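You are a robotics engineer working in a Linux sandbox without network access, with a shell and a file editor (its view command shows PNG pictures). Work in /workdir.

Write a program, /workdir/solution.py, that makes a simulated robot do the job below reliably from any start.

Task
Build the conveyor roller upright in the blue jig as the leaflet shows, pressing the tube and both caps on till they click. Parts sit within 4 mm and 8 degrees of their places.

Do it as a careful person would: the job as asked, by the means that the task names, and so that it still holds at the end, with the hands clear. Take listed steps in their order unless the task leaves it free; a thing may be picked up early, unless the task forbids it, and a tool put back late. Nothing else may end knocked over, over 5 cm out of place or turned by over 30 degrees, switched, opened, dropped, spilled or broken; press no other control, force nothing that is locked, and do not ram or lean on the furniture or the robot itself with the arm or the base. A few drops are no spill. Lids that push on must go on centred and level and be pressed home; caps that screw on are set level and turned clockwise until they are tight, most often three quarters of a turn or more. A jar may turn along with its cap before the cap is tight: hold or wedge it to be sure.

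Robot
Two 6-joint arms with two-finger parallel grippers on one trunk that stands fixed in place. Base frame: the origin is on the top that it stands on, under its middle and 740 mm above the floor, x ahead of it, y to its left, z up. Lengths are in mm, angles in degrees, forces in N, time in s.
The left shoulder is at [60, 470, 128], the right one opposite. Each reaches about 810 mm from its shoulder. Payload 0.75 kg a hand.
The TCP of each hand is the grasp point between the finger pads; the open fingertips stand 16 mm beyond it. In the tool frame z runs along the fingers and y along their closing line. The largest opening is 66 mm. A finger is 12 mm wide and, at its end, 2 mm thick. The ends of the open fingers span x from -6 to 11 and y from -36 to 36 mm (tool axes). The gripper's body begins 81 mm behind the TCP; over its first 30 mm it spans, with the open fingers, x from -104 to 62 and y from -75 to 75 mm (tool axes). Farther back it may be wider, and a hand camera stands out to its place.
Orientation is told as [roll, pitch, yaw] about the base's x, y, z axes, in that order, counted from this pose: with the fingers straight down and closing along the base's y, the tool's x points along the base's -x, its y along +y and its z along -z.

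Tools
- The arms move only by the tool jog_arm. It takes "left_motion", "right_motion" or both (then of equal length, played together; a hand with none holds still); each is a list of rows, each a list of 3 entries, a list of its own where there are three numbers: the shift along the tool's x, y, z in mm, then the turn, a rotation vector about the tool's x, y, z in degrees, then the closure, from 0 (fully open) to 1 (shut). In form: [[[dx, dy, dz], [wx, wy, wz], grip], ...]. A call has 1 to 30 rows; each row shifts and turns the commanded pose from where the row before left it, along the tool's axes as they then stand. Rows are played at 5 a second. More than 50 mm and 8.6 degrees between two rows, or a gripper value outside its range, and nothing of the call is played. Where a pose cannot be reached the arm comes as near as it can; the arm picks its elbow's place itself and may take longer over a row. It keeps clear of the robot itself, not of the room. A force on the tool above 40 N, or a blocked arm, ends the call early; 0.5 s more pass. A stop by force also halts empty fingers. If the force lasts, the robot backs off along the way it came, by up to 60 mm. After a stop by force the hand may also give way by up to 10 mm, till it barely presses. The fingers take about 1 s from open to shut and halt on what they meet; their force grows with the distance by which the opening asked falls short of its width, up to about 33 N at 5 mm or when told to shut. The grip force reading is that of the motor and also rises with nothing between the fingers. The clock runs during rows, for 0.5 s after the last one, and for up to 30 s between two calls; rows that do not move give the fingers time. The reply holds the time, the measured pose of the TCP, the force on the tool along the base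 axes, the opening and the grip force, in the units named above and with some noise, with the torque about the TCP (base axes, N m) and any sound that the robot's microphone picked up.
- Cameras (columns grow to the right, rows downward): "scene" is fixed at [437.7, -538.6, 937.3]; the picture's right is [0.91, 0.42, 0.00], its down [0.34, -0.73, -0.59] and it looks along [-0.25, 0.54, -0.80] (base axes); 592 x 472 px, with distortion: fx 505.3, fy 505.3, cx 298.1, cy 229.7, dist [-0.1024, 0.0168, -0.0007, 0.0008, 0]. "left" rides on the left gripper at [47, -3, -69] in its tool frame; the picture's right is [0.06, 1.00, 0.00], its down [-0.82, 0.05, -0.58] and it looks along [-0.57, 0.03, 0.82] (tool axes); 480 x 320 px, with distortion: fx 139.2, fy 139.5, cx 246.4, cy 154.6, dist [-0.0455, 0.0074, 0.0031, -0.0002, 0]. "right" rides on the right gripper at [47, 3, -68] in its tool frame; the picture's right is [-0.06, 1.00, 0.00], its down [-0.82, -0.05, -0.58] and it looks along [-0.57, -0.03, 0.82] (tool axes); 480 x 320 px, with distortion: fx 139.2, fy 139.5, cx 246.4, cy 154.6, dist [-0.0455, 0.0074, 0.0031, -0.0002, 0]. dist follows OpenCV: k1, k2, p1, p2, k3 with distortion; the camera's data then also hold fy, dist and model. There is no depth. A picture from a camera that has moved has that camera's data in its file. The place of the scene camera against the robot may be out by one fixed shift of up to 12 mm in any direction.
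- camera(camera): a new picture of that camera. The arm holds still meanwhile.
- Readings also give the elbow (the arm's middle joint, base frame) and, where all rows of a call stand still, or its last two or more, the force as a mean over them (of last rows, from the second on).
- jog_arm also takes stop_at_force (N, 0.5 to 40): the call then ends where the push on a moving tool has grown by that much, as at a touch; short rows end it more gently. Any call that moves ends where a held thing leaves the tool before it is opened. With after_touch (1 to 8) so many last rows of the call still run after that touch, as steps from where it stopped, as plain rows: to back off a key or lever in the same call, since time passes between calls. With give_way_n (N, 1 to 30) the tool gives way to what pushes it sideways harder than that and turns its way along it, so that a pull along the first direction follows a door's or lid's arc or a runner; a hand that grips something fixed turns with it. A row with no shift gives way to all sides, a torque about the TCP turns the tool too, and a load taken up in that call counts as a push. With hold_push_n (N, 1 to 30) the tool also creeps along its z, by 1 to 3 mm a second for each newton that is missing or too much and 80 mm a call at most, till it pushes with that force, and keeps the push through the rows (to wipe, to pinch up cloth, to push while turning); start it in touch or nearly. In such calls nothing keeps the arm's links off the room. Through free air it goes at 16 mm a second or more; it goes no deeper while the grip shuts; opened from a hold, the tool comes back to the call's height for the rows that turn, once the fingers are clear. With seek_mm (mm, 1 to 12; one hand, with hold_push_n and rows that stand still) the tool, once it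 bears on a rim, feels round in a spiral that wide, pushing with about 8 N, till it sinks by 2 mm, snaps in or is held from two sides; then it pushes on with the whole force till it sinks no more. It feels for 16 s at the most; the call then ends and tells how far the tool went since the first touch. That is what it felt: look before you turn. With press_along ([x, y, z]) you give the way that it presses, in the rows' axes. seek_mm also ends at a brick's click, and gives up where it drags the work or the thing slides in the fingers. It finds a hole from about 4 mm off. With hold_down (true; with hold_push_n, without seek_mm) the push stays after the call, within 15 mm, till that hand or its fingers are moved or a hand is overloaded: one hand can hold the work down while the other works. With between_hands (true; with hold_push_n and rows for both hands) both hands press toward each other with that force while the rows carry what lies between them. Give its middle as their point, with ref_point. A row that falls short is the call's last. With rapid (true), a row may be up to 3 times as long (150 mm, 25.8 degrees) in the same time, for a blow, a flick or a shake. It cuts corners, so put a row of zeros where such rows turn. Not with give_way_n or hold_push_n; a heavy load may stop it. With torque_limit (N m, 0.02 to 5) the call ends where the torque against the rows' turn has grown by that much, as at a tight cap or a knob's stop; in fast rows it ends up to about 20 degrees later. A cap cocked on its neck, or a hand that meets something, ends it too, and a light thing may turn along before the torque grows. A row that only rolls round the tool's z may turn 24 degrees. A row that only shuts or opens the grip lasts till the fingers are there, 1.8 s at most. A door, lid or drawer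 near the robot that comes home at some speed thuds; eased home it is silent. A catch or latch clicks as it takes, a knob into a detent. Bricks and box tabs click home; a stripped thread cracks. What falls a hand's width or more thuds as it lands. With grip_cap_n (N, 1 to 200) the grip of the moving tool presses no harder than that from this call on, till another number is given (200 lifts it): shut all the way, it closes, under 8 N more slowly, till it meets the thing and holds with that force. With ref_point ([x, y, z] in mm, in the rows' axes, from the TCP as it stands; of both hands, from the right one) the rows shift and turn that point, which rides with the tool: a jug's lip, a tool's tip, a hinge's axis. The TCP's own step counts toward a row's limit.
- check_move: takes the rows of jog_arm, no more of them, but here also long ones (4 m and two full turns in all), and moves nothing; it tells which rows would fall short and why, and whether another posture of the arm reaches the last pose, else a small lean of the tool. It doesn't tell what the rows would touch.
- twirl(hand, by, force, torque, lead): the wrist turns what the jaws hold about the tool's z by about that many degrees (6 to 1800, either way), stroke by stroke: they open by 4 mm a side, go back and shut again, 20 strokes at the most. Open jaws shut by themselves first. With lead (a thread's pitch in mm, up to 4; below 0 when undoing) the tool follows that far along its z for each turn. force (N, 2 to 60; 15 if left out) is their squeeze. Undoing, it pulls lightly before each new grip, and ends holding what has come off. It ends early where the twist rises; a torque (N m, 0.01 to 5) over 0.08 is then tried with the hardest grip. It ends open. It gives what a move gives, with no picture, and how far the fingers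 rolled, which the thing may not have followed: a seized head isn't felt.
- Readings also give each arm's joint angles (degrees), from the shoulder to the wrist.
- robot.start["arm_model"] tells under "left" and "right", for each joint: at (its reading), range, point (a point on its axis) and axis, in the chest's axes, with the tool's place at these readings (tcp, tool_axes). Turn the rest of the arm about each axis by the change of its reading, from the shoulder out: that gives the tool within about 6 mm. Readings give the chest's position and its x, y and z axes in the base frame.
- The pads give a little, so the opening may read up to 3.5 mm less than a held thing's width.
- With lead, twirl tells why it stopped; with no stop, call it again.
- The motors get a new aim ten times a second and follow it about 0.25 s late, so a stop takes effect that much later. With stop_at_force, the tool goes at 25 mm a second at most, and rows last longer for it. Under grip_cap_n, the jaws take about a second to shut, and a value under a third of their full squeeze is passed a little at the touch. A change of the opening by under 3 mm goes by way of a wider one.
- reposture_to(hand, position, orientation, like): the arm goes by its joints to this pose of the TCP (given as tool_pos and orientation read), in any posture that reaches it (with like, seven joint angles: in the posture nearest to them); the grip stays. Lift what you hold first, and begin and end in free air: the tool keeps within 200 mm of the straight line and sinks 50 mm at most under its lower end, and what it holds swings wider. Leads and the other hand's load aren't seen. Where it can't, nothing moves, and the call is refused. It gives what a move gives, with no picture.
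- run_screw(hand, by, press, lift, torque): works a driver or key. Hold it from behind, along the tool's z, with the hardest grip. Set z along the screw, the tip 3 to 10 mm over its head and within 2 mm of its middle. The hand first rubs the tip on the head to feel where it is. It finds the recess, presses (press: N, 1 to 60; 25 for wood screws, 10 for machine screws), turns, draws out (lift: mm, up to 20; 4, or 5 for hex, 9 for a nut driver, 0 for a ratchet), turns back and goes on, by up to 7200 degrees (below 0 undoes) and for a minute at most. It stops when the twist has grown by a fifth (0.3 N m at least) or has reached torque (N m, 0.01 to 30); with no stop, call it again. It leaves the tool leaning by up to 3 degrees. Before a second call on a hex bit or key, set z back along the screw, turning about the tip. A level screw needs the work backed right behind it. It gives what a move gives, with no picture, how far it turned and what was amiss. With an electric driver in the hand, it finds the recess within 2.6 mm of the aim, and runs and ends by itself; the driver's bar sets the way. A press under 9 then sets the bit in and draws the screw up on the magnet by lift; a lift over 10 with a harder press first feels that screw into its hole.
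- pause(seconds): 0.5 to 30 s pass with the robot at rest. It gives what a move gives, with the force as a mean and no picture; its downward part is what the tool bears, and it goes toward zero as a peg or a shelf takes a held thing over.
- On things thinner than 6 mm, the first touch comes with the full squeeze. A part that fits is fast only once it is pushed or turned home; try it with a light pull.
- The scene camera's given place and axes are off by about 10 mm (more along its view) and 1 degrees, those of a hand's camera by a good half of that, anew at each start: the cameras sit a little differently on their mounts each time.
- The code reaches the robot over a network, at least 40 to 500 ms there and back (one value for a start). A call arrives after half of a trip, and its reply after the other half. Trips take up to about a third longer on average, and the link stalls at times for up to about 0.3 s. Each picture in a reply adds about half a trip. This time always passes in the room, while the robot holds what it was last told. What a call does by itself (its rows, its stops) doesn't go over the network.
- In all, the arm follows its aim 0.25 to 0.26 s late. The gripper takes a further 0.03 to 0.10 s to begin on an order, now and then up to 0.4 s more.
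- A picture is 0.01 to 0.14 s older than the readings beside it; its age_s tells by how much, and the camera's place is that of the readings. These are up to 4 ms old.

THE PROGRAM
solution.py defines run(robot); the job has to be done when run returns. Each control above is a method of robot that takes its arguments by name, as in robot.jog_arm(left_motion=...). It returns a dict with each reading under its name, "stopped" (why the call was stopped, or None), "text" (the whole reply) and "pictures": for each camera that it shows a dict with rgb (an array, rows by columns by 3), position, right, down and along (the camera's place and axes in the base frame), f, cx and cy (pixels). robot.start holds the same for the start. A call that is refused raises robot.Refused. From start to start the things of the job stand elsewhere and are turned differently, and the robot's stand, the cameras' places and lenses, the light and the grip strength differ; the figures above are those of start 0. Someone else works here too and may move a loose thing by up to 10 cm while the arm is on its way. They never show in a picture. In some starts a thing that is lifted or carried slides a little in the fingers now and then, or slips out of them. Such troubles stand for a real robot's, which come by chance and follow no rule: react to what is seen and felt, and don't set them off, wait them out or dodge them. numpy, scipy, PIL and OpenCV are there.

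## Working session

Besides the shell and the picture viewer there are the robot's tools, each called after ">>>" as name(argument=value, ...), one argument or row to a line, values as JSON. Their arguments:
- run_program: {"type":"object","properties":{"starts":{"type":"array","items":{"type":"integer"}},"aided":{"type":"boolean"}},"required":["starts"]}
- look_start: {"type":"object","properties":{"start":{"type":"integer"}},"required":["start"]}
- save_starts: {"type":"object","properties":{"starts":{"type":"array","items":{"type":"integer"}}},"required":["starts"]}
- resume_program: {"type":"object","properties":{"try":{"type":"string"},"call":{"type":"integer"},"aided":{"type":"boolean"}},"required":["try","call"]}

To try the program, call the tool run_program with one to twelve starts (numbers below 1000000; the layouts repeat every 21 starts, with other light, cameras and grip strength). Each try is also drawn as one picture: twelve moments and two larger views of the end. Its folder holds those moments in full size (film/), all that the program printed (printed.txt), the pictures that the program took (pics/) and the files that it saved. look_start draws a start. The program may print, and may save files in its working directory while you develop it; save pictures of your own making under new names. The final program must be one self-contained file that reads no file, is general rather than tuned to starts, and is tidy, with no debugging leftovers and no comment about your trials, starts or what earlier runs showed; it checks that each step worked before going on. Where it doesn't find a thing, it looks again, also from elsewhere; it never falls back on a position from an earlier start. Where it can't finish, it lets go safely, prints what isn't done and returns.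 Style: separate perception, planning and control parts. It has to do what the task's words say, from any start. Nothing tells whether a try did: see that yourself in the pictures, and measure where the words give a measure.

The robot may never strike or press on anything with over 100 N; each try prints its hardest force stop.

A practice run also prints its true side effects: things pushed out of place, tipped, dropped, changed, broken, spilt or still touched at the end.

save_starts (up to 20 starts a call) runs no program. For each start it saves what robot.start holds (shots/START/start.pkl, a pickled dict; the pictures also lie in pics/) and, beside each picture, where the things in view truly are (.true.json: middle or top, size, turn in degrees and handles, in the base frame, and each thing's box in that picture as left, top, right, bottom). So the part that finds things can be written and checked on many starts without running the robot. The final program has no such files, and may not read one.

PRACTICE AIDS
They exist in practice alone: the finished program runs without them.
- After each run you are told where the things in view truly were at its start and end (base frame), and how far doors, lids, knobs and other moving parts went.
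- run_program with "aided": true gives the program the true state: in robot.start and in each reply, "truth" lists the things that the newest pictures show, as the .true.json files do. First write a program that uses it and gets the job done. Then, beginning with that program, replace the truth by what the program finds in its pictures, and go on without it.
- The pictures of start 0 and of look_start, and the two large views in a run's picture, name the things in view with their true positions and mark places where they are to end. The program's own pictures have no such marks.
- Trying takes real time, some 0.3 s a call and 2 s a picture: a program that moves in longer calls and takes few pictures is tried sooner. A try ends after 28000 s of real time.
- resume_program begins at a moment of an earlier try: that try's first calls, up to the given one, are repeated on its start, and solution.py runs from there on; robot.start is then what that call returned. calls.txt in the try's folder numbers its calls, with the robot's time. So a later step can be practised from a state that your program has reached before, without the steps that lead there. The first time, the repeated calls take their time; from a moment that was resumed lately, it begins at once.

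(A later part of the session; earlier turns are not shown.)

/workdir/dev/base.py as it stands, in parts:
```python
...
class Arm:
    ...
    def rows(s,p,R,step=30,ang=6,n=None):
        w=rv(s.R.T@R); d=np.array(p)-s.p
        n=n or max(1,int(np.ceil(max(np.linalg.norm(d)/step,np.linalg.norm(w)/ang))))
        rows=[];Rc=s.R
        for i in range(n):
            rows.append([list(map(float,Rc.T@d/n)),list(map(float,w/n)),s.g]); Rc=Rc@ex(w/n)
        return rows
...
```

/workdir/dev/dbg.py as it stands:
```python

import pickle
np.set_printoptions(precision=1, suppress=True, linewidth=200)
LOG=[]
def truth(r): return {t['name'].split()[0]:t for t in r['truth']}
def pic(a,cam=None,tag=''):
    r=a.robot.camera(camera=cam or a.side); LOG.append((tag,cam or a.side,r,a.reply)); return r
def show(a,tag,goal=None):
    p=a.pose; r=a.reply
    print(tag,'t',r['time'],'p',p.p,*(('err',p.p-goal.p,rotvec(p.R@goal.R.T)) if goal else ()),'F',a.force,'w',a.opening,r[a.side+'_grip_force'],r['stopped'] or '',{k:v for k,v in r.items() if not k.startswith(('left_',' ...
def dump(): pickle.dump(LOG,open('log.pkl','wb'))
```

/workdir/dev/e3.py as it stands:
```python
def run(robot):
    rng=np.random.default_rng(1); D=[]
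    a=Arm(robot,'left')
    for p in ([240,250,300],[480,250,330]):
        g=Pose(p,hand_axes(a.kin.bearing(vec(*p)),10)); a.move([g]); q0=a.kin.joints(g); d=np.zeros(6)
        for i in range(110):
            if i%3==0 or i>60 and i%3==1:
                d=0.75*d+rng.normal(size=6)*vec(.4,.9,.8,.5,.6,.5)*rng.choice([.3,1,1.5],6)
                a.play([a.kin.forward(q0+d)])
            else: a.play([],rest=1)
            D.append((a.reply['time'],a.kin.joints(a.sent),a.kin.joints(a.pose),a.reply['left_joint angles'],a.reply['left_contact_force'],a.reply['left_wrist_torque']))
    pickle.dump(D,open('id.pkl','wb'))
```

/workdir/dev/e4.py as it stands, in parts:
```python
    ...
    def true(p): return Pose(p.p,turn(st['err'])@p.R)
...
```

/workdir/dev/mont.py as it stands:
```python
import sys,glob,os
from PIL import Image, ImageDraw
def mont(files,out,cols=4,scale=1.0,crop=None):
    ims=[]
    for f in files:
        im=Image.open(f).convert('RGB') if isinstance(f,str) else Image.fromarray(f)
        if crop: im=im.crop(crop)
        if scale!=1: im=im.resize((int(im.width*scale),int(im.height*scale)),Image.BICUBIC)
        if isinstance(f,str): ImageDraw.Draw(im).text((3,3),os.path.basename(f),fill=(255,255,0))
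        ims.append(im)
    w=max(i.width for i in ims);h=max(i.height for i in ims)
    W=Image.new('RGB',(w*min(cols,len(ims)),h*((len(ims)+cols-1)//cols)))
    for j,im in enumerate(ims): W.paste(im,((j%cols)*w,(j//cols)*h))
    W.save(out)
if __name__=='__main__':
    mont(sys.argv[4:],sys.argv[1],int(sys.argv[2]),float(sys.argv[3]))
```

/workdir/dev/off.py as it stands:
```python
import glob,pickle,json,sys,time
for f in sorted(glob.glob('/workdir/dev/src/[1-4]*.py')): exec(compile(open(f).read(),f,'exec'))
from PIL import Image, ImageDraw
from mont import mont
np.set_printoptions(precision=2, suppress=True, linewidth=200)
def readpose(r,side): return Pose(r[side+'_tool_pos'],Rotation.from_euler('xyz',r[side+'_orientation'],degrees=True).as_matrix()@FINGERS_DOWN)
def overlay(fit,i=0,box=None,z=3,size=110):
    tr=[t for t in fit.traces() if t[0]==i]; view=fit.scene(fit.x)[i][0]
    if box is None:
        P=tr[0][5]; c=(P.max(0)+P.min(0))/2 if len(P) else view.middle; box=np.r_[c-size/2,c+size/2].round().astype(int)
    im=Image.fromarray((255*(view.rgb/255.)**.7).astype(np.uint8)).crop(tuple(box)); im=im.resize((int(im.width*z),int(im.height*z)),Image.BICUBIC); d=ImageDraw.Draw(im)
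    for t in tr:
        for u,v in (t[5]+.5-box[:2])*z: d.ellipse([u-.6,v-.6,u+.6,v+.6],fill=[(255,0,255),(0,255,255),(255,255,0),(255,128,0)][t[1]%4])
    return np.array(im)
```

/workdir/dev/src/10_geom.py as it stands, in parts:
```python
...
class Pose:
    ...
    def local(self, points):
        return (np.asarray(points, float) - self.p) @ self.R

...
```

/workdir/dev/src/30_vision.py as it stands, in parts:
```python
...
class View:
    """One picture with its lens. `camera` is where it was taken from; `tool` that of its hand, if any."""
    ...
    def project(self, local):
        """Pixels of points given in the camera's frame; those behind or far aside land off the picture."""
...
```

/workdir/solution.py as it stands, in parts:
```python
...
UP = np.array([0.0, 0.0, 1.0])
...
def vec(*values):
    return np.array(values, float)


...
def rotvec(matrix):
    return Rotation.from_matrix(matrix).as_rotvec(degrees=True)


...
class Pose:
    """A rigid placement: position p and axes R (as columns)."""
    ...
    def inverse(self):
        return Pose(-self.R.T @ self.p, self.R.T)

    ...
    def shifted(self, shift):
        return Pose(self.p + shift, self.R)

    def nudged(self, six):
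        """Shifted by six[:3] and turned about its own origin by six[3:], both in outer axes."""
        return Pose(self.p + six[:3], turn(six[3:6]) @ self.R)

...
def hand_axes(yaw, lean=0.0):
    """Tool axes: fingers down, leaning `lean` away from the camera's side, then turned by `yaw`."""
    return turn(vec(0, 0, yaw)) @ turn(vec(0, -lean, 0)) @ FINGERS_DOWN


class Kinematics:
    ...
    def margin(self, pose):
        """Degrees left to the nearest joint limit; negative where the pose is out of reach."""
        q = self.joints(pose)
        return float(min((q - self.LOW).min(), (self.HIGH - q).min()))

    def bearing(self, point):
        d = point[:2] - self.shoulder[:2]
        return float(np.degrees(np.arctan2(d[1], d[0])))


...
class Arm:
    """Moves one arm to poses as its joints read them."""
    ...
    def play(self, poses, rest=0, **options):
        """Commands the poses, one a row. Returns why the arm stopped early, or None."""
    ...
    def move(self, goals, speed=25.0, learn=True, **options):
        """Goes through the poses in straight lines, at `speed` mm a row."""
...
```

View /tmp/m.png

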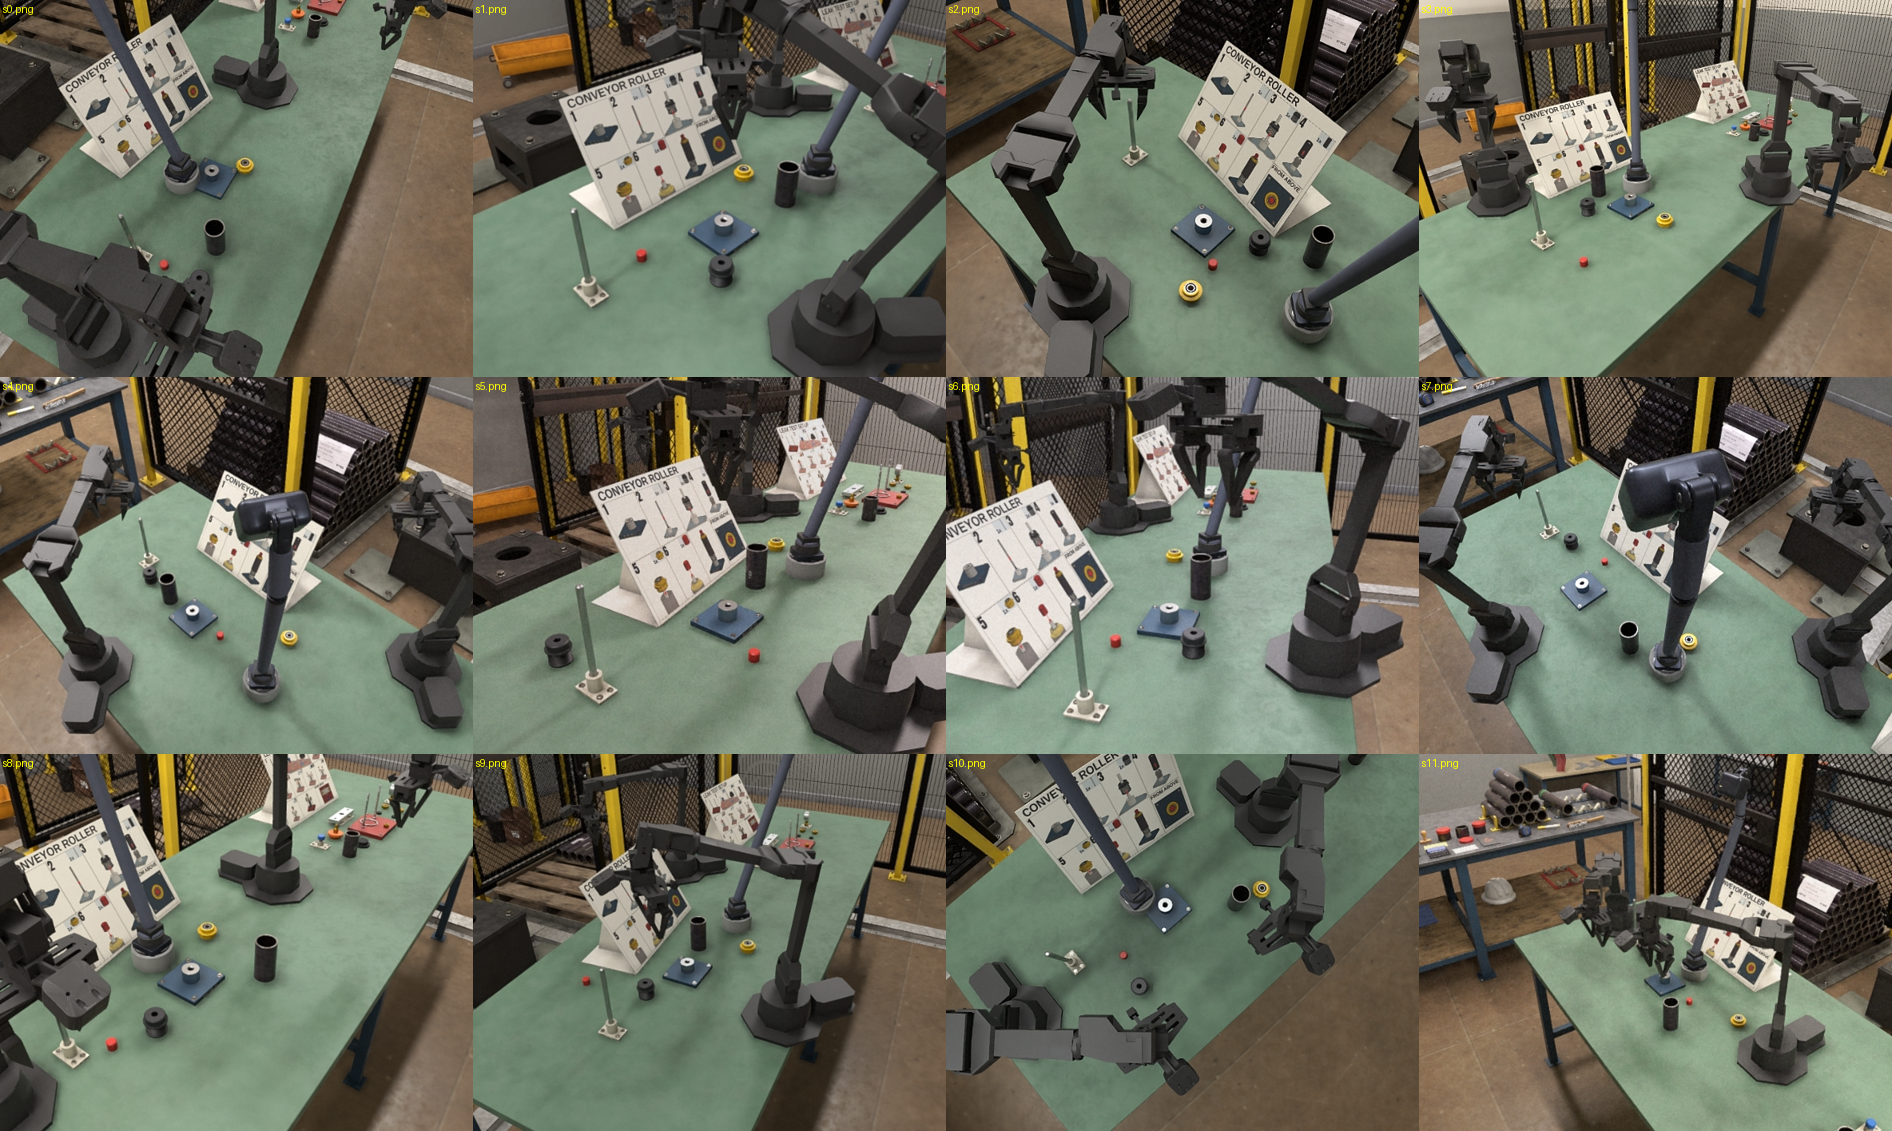

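```bash
cd /workdir/dev; cat > /tmp/a.py <<'E'
import sys; sys.path.insert(0,'/workdir/dev')
from off import *
for s in range(21):
    st=pickle.load(open(f'/workdir/shots/{s}/start.pkl','rb'))
    T={}
    for k in (s,s+21):
      for f in glob.glob(f'/workdir/shots/{k}/pics/*.true.json'):
        for t in json.load(open(f))['things']: T[t['name'].split()[0]]=t
    print(s,'L',np.round(st['left_tool_pos']),np.round(st['left_orientation']),'R',np.round(st['right_tool_pos']),np.round(st['right_orientation']))
    print('    ',' '.join(f"{n}:{int(t['centre'][0])},{int(t['centre'][1])}" for n,t in T.items()), T.get('leaflet',{}).get('size'),T.get('leaflet',{}).get('yaw'))
E
python3 /tmp/a.py; python3 - <<'E'
import pickle
for s in (0,1,5,21):
    st=pickle.load(open(f'/workdir/shots/{s}/start.pkl','rb')); print(s, st['arm_model']['left']['range'], st['chest position'])
E
```

```text
0 L [397. 470. 306.] [0. 1. 0.] R [ 302. -461.  310.] [-0.  0. -0.]
     steel:20,-260 black:198,-257 roller:184,-149 yellow:143,116 red:94,-254 None None
1 L [237. 346. 351.] [ 0.  0. -0.] R [ 396. -470.  205.] [-0.  0. -0.]
     steel:488,375 black:244,333 roller:89,80 yellow:182,-23 red:404,279 None None
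2 L [355. 380. 271.] [ 0.  0. -0.] R [ 395. -470.  205.] [0. 1. 0.]
     steel:488,375 black:185,75 roller:150,-49 yellow:69,237 red:137,185 leaflet:441,64 [420.0, 193.0, 265.0] -148.0
3 L [395. 470. 205.] [ 0.  0. -0.] R [ 313. -394.  330.] [-0.  0.  0.]
     steel:304,-276 black:155,-160 roller:37,-134 yellow:232,77 red:402,-149 None None
4 L [373. 421. 310.] [0. 0. 0.] R [ 396. -470.  204.] [0. 1. 0.]
     steel:488,375 black:404,356 roller:317,281 yellow:150,-88 red:164,116 None None
5 L [287. 365. 341.] [0. 0. 0.] R [ 396. -470.  205.] [-0.  0.  0.]
     steel:488,375 black:561,285 roller:142,50 yellow:34,-152 red:210,329 leaflet:322,-19 [420.0, 193.0, 265.0] -129.0
6 L [309. 460. 360.] [ 0.  0. -0.] R [ 396. -470.  205.] [-0.  1.  0.]
     steel:488,375 black:250,319 roller:106,121 yellow:50,-103 red:367,216 leaflet:485,46 [420.0, 193.0, 265.0] -137.0
7 L [328. 459. 317.] [0. 0. 0.] R [ 396. -471.  205.] [-0.  0.  0.]
     steel:488,445 black:431,349 roller:51,106 yellow:67,-59 red:354,220 None None
8 L [397. 469. 307.] [0. 0. 0.] R [ 290. -436.  312.] [-0.  0.  0.]
     steel:70,-310 black:159,-162 roller:247,108 yellow:43,154 red:120,-248 None None
9 L [366. 422. 317.] [0. 0. 0.] R [ 395. -470.  205.] [-0.  1.  0.]
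     steel:488,375 black:374,260 roller:163,81 yellow:24,151 red:526,150 leaflet:320,-63 [420.0, 193.0, 265.0] -130.0
10 L [323. 145. 238.] [ 0.  0. -0.] R [ 304. -181.  239.] [-0.  0.  0.]
     steel:20,-260 black:198,-160 roller:198,203 yellow:218,284 red:100,-139 None None
11 L [296. 195. 267.] [ 0.  0. -0.] R [346. -74. 238.] [-1.  0.  0.]
     steel:70,-310 black:80,-209 roller:233,184 yellow:45,299 red:116,128 None None
12 L [342. 482. 341.] [0. 0. 0.] R [ 395. -469.  205.] [0. 1. 0.]
     steel:488,445 black:495,346 roller:170,-54 yellow:104,212 red:295,171 leaflet:514,132 [420.0, 193.0, 265.0] -134.0
13 L [344.  86. 238.] [1. 0. 0.] R [ 350. -302.  269.] [-0.  0.  0.]
     steel:70,-260 black:119,-182 roller:325,128 yellow:231,207 red:221,-167 None None
14 L [347.  74. 237.] [ 1.  0. -0.] R [ 294. -198.  306.] [-0.  0.  0.]
     steel:20,-260 black:190,-151 roller:161,117 yellow:28,226 red:64,-60 None None
15 L [307. 380. 284.] [0. 0. 0.] R [ 397. -470.  205.] [-0.  0.  0.]
     steel:488,375 black:334,315 roller:148,-25 yellow:92,244 red:128,73 leaflet:459,92 [420.0, 193.0, 265.0] -131.0
16 L [300. 356. 307.] [ 0.  0. -0.] R [ 396. -469.  205.] [0. 0. 0.]
     steel:488,375 black:341,407 roller:108,95 yellow:76,-169 red:519,280 leaflet:359,13 [420.0, 193.0, 265.0] -115.0
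17 L [352.  43. 237.] [ 1.  0. -0.] R [ 347. -235.  240.] [-0.  0.  0.]
     steel:70,-260 black:212,-319 roller:122,155 yellow:315,224 red:272,-115 None None
18 L [252. 334. 364.] [0. 0. 0.] R [ 396. -470.  205.] [-0.  0.  0.]
     steel:488,375 black:372,173 roller:154,-65 yellow:86,127 red:139,74 leaflet:512,49 [420.0, 193.0, 265.0] -125.0
19 L [369. 460. 322.] [0. 0. 0.] R [ 396. -470.  205.] [0. 0. 0.]
     steel:488,375 black:110,287 roller:164,59 yellow:204,-142 red:311,281 None None
20 L [278. 432. 317.] [0. 0. 0.] R [ 396. -470.  204.] [-0.  1.  0.]
     steel:488,375 black:179,107 roller:88,68 yellow:274,4 red:549,277 None None
0 [[-175.0, 175.0], [-104.0, 70.0], [0.0, 0.0], [2.0, 178.0], [-175.0, 175.0], [-105.0, 126.0], [-175.0, 175.0]] [-0.0, -0.0, 128.0]
1 [[-175.0, 175.0], [-104.0, 70.0], [0.0, 0.0], [2.0, 178.0], [-175.0, 175.0], [-105.0, 126.0], [-175.0, 175.0]] [-0.2, 0.0, 127.9]
5 [[-175.0, 175.0], [-104.0, 70.0], [0.0, 0.0], [2.0, 178.0], [-175.0, 175.0], [-105.0, 126.0], [-175.0, 175.0]] [-0.2, 0.0, 128.2]
21 [[-175.0, 175.0], [-104.0, 70.0], [0.0, 0.0], [2.0, 178.0], [-175.0, 175.0], [-105.0, 126.0], [-175.0, 175.0]] [0.0, 0.1, 128.0]
```

```bash
cd /workdir/dev; cat > /tmp/a.py <<'E'
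import sys; sys.path.insert(0,'/workdir/dev')
from off import *
ims=[]
for s in (3,11,4,7,24,32):
    st=pickle.load(open(f'/workdir/shots/{s}/start.pkl','rb'))
    v=View(st['pictures']['scene']); im=Image.fromarray(v.rgb); im=im.resize((im.width*2,im.height*2),Image.BICUBIC); d=ImageDraw.Draw(im)
    for x,col in ((0,'red'),(-100,'yellow'),(-200,'cyan')):
        for z in range(0,900,100):
            u,w=(v.project(v.camera.local([x,0,z]))+.5)*2; d.ellipse([u-2,w-2,u+2,w+2],fill=col); d.text((u+4,w-4),str(z//100),fill=col)
    ims.append(np.array(im)); print(s,v.camera.p)
mont(ims,'/tmp/m.png',3,0.55)
E
python3 /tmp/a.py
```

```text
3 [1121.2  -19.7  633.1]
11 [ 887.7 1120.  1041.5]
4 [-610.5   74.2 1100.8]
7 [-371.6   32.9  903.7]
24 [ 818.7 -156.2  837.4]
32 [1008.3  921.7 1161.9]
```

View /tmp/m.png

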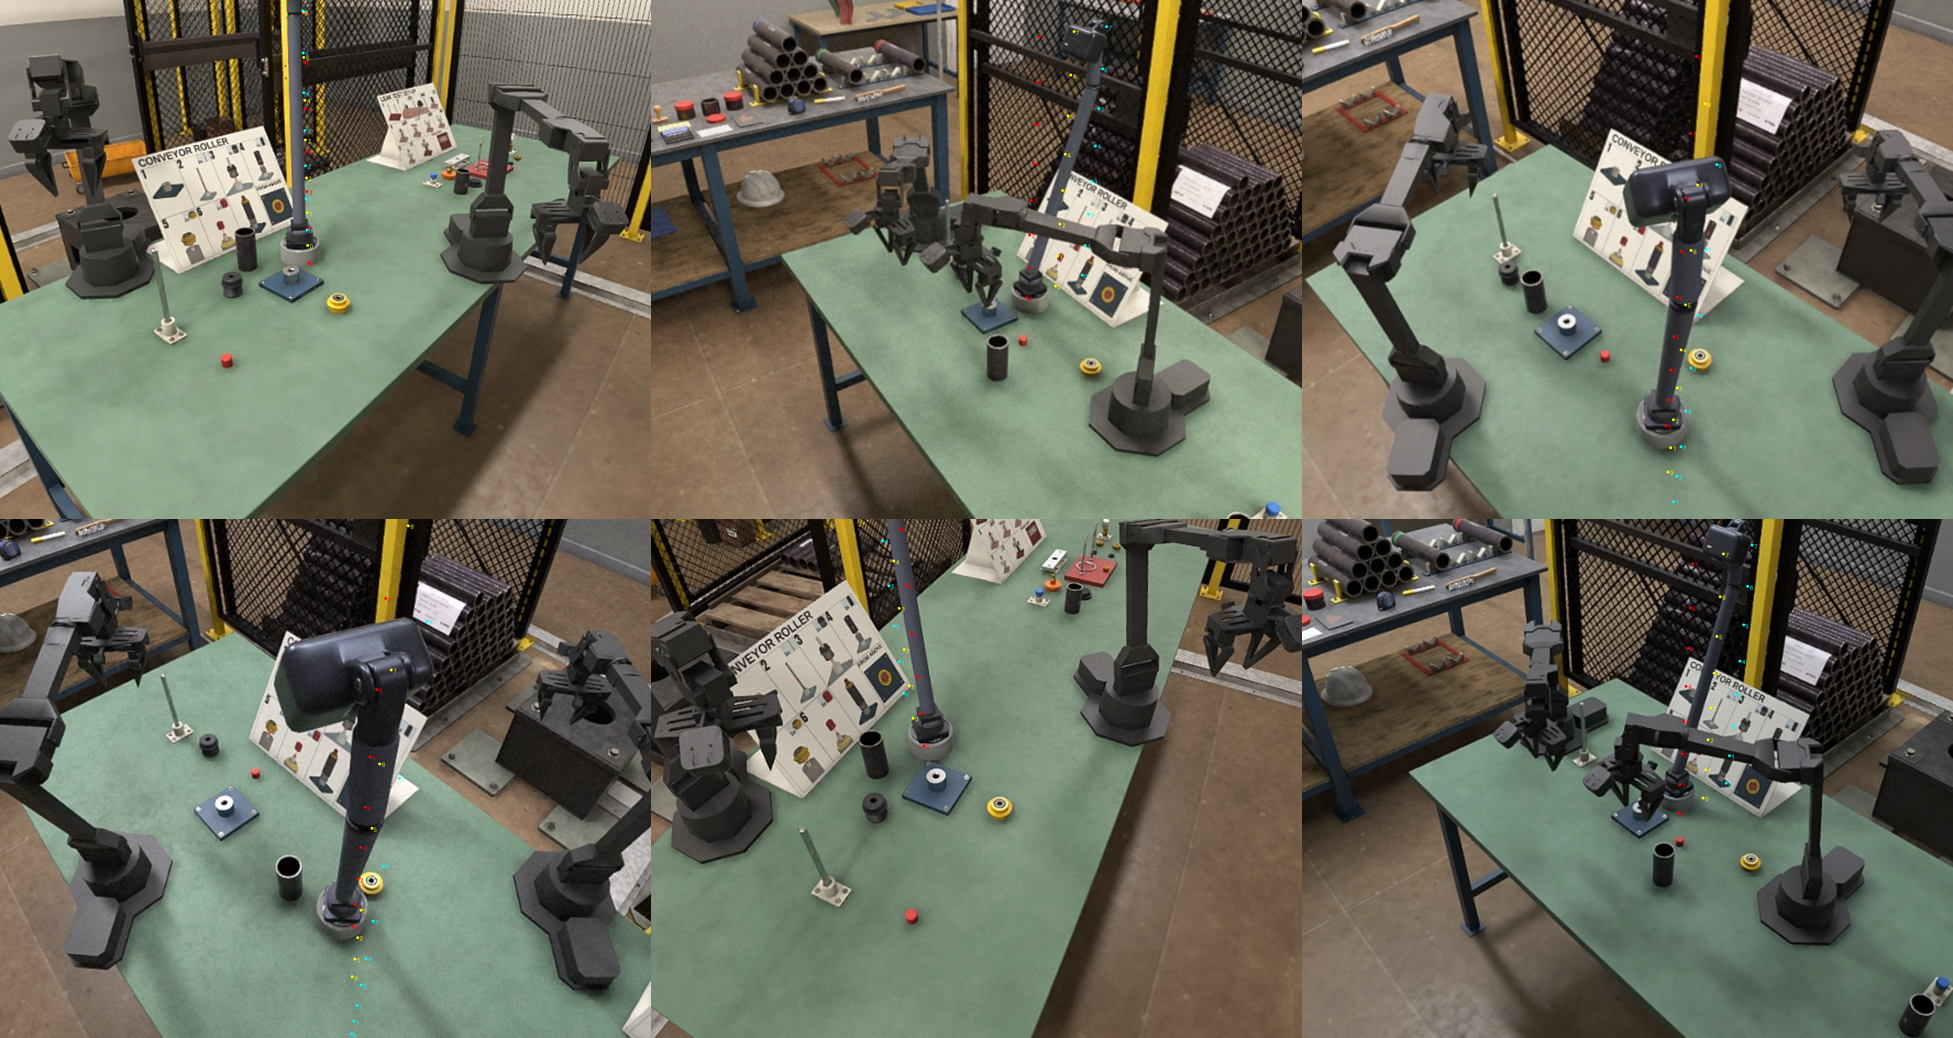

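```bash
cd /workdir/dev; cat > e5.py <<'E'
def run(robot):
    arms=[Arm(robot,s) for s in ('left','right')]
    LOG.append(('start','all',robot.start,robot.start))
    def stance(a,bearing,radius,z,lean=0):
        return Pose(np.r_[a.kin.shoulder[:2]+radius*vec(np.cos(np.radians(bearing)),np.sin(np.radians(bearing))),z],hand_axes(bearing,lean))
    for a in arms:
        p=a.pose; up=Pose(np.r_[p.p[:2],330],p.R)
        while a.kin.margin(up)<0 and up.p[2]>p.p[2]: up=up.shifted(-10*UP)
        g=stance(a,0,290,330); a.move([up,stance(a,a.kin.bearing(p.p),290,330),g],speed=30); show(a,'park',g)
    pic(arms[0],'scene','parked')
    for a,s in zip(arms,(-1,1)):
        pic(a,tag='0')
        for b in (40,80):
            g=stance(a,s*b,290,330); a.move([g],speed=30); show(a,'survey',g); pic(a,tag=str(b))
        g=stance(a,s*40,290,330); g2=stance(a,0,290,330); a.move([g,g2],speed=30); show(a,'park',g2)
    dump()
    a=arms[0]
    if abs(robot.start['left_tool_pos'][0]-397)<2:
        for k in range(3):
            a.play([a.sent.nudged(vec(5,5,-8,1,1,0))]); show(a,'nudged',a.sent)
            p=a.reply['left_tool_pos']; o=a.reply['left_orientation']; g=a.pose
            a.reply=robot.reposture_to(hand='left',position=p,orientation=o,like=a.reply['left_joint angles']); a.sent=g; show(a,'repost',g); print(a.reply['text'][-300:])
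            a.play([],rest=3); show(a,'rest',g)
        for x in (140,100,80,60,40,20,0):
          for z in (30,130,200):
            g=Pose([x,0,z],hand_axes(a.kin.bearing(vec(x,0,0)))); v=Pose([200,100,260],hand_axes(-70)); rows=[]; last=a.sent
            for q in (v,Pose([x,0,260],g.R),g):
                st=last.inverse()@q; rows.append([st.p.tolist(),rotvec(st.R).tolist(),0.0]); last=q
            r=robot.check_move(left_motion=rows); print(x,z,{k:v for k,v in r.items() if k not in('truth','pictures','text')})
E
cat src/[1-5]*.py dbg.py e5.py > ../solution.py
```

```text
(no output)
```

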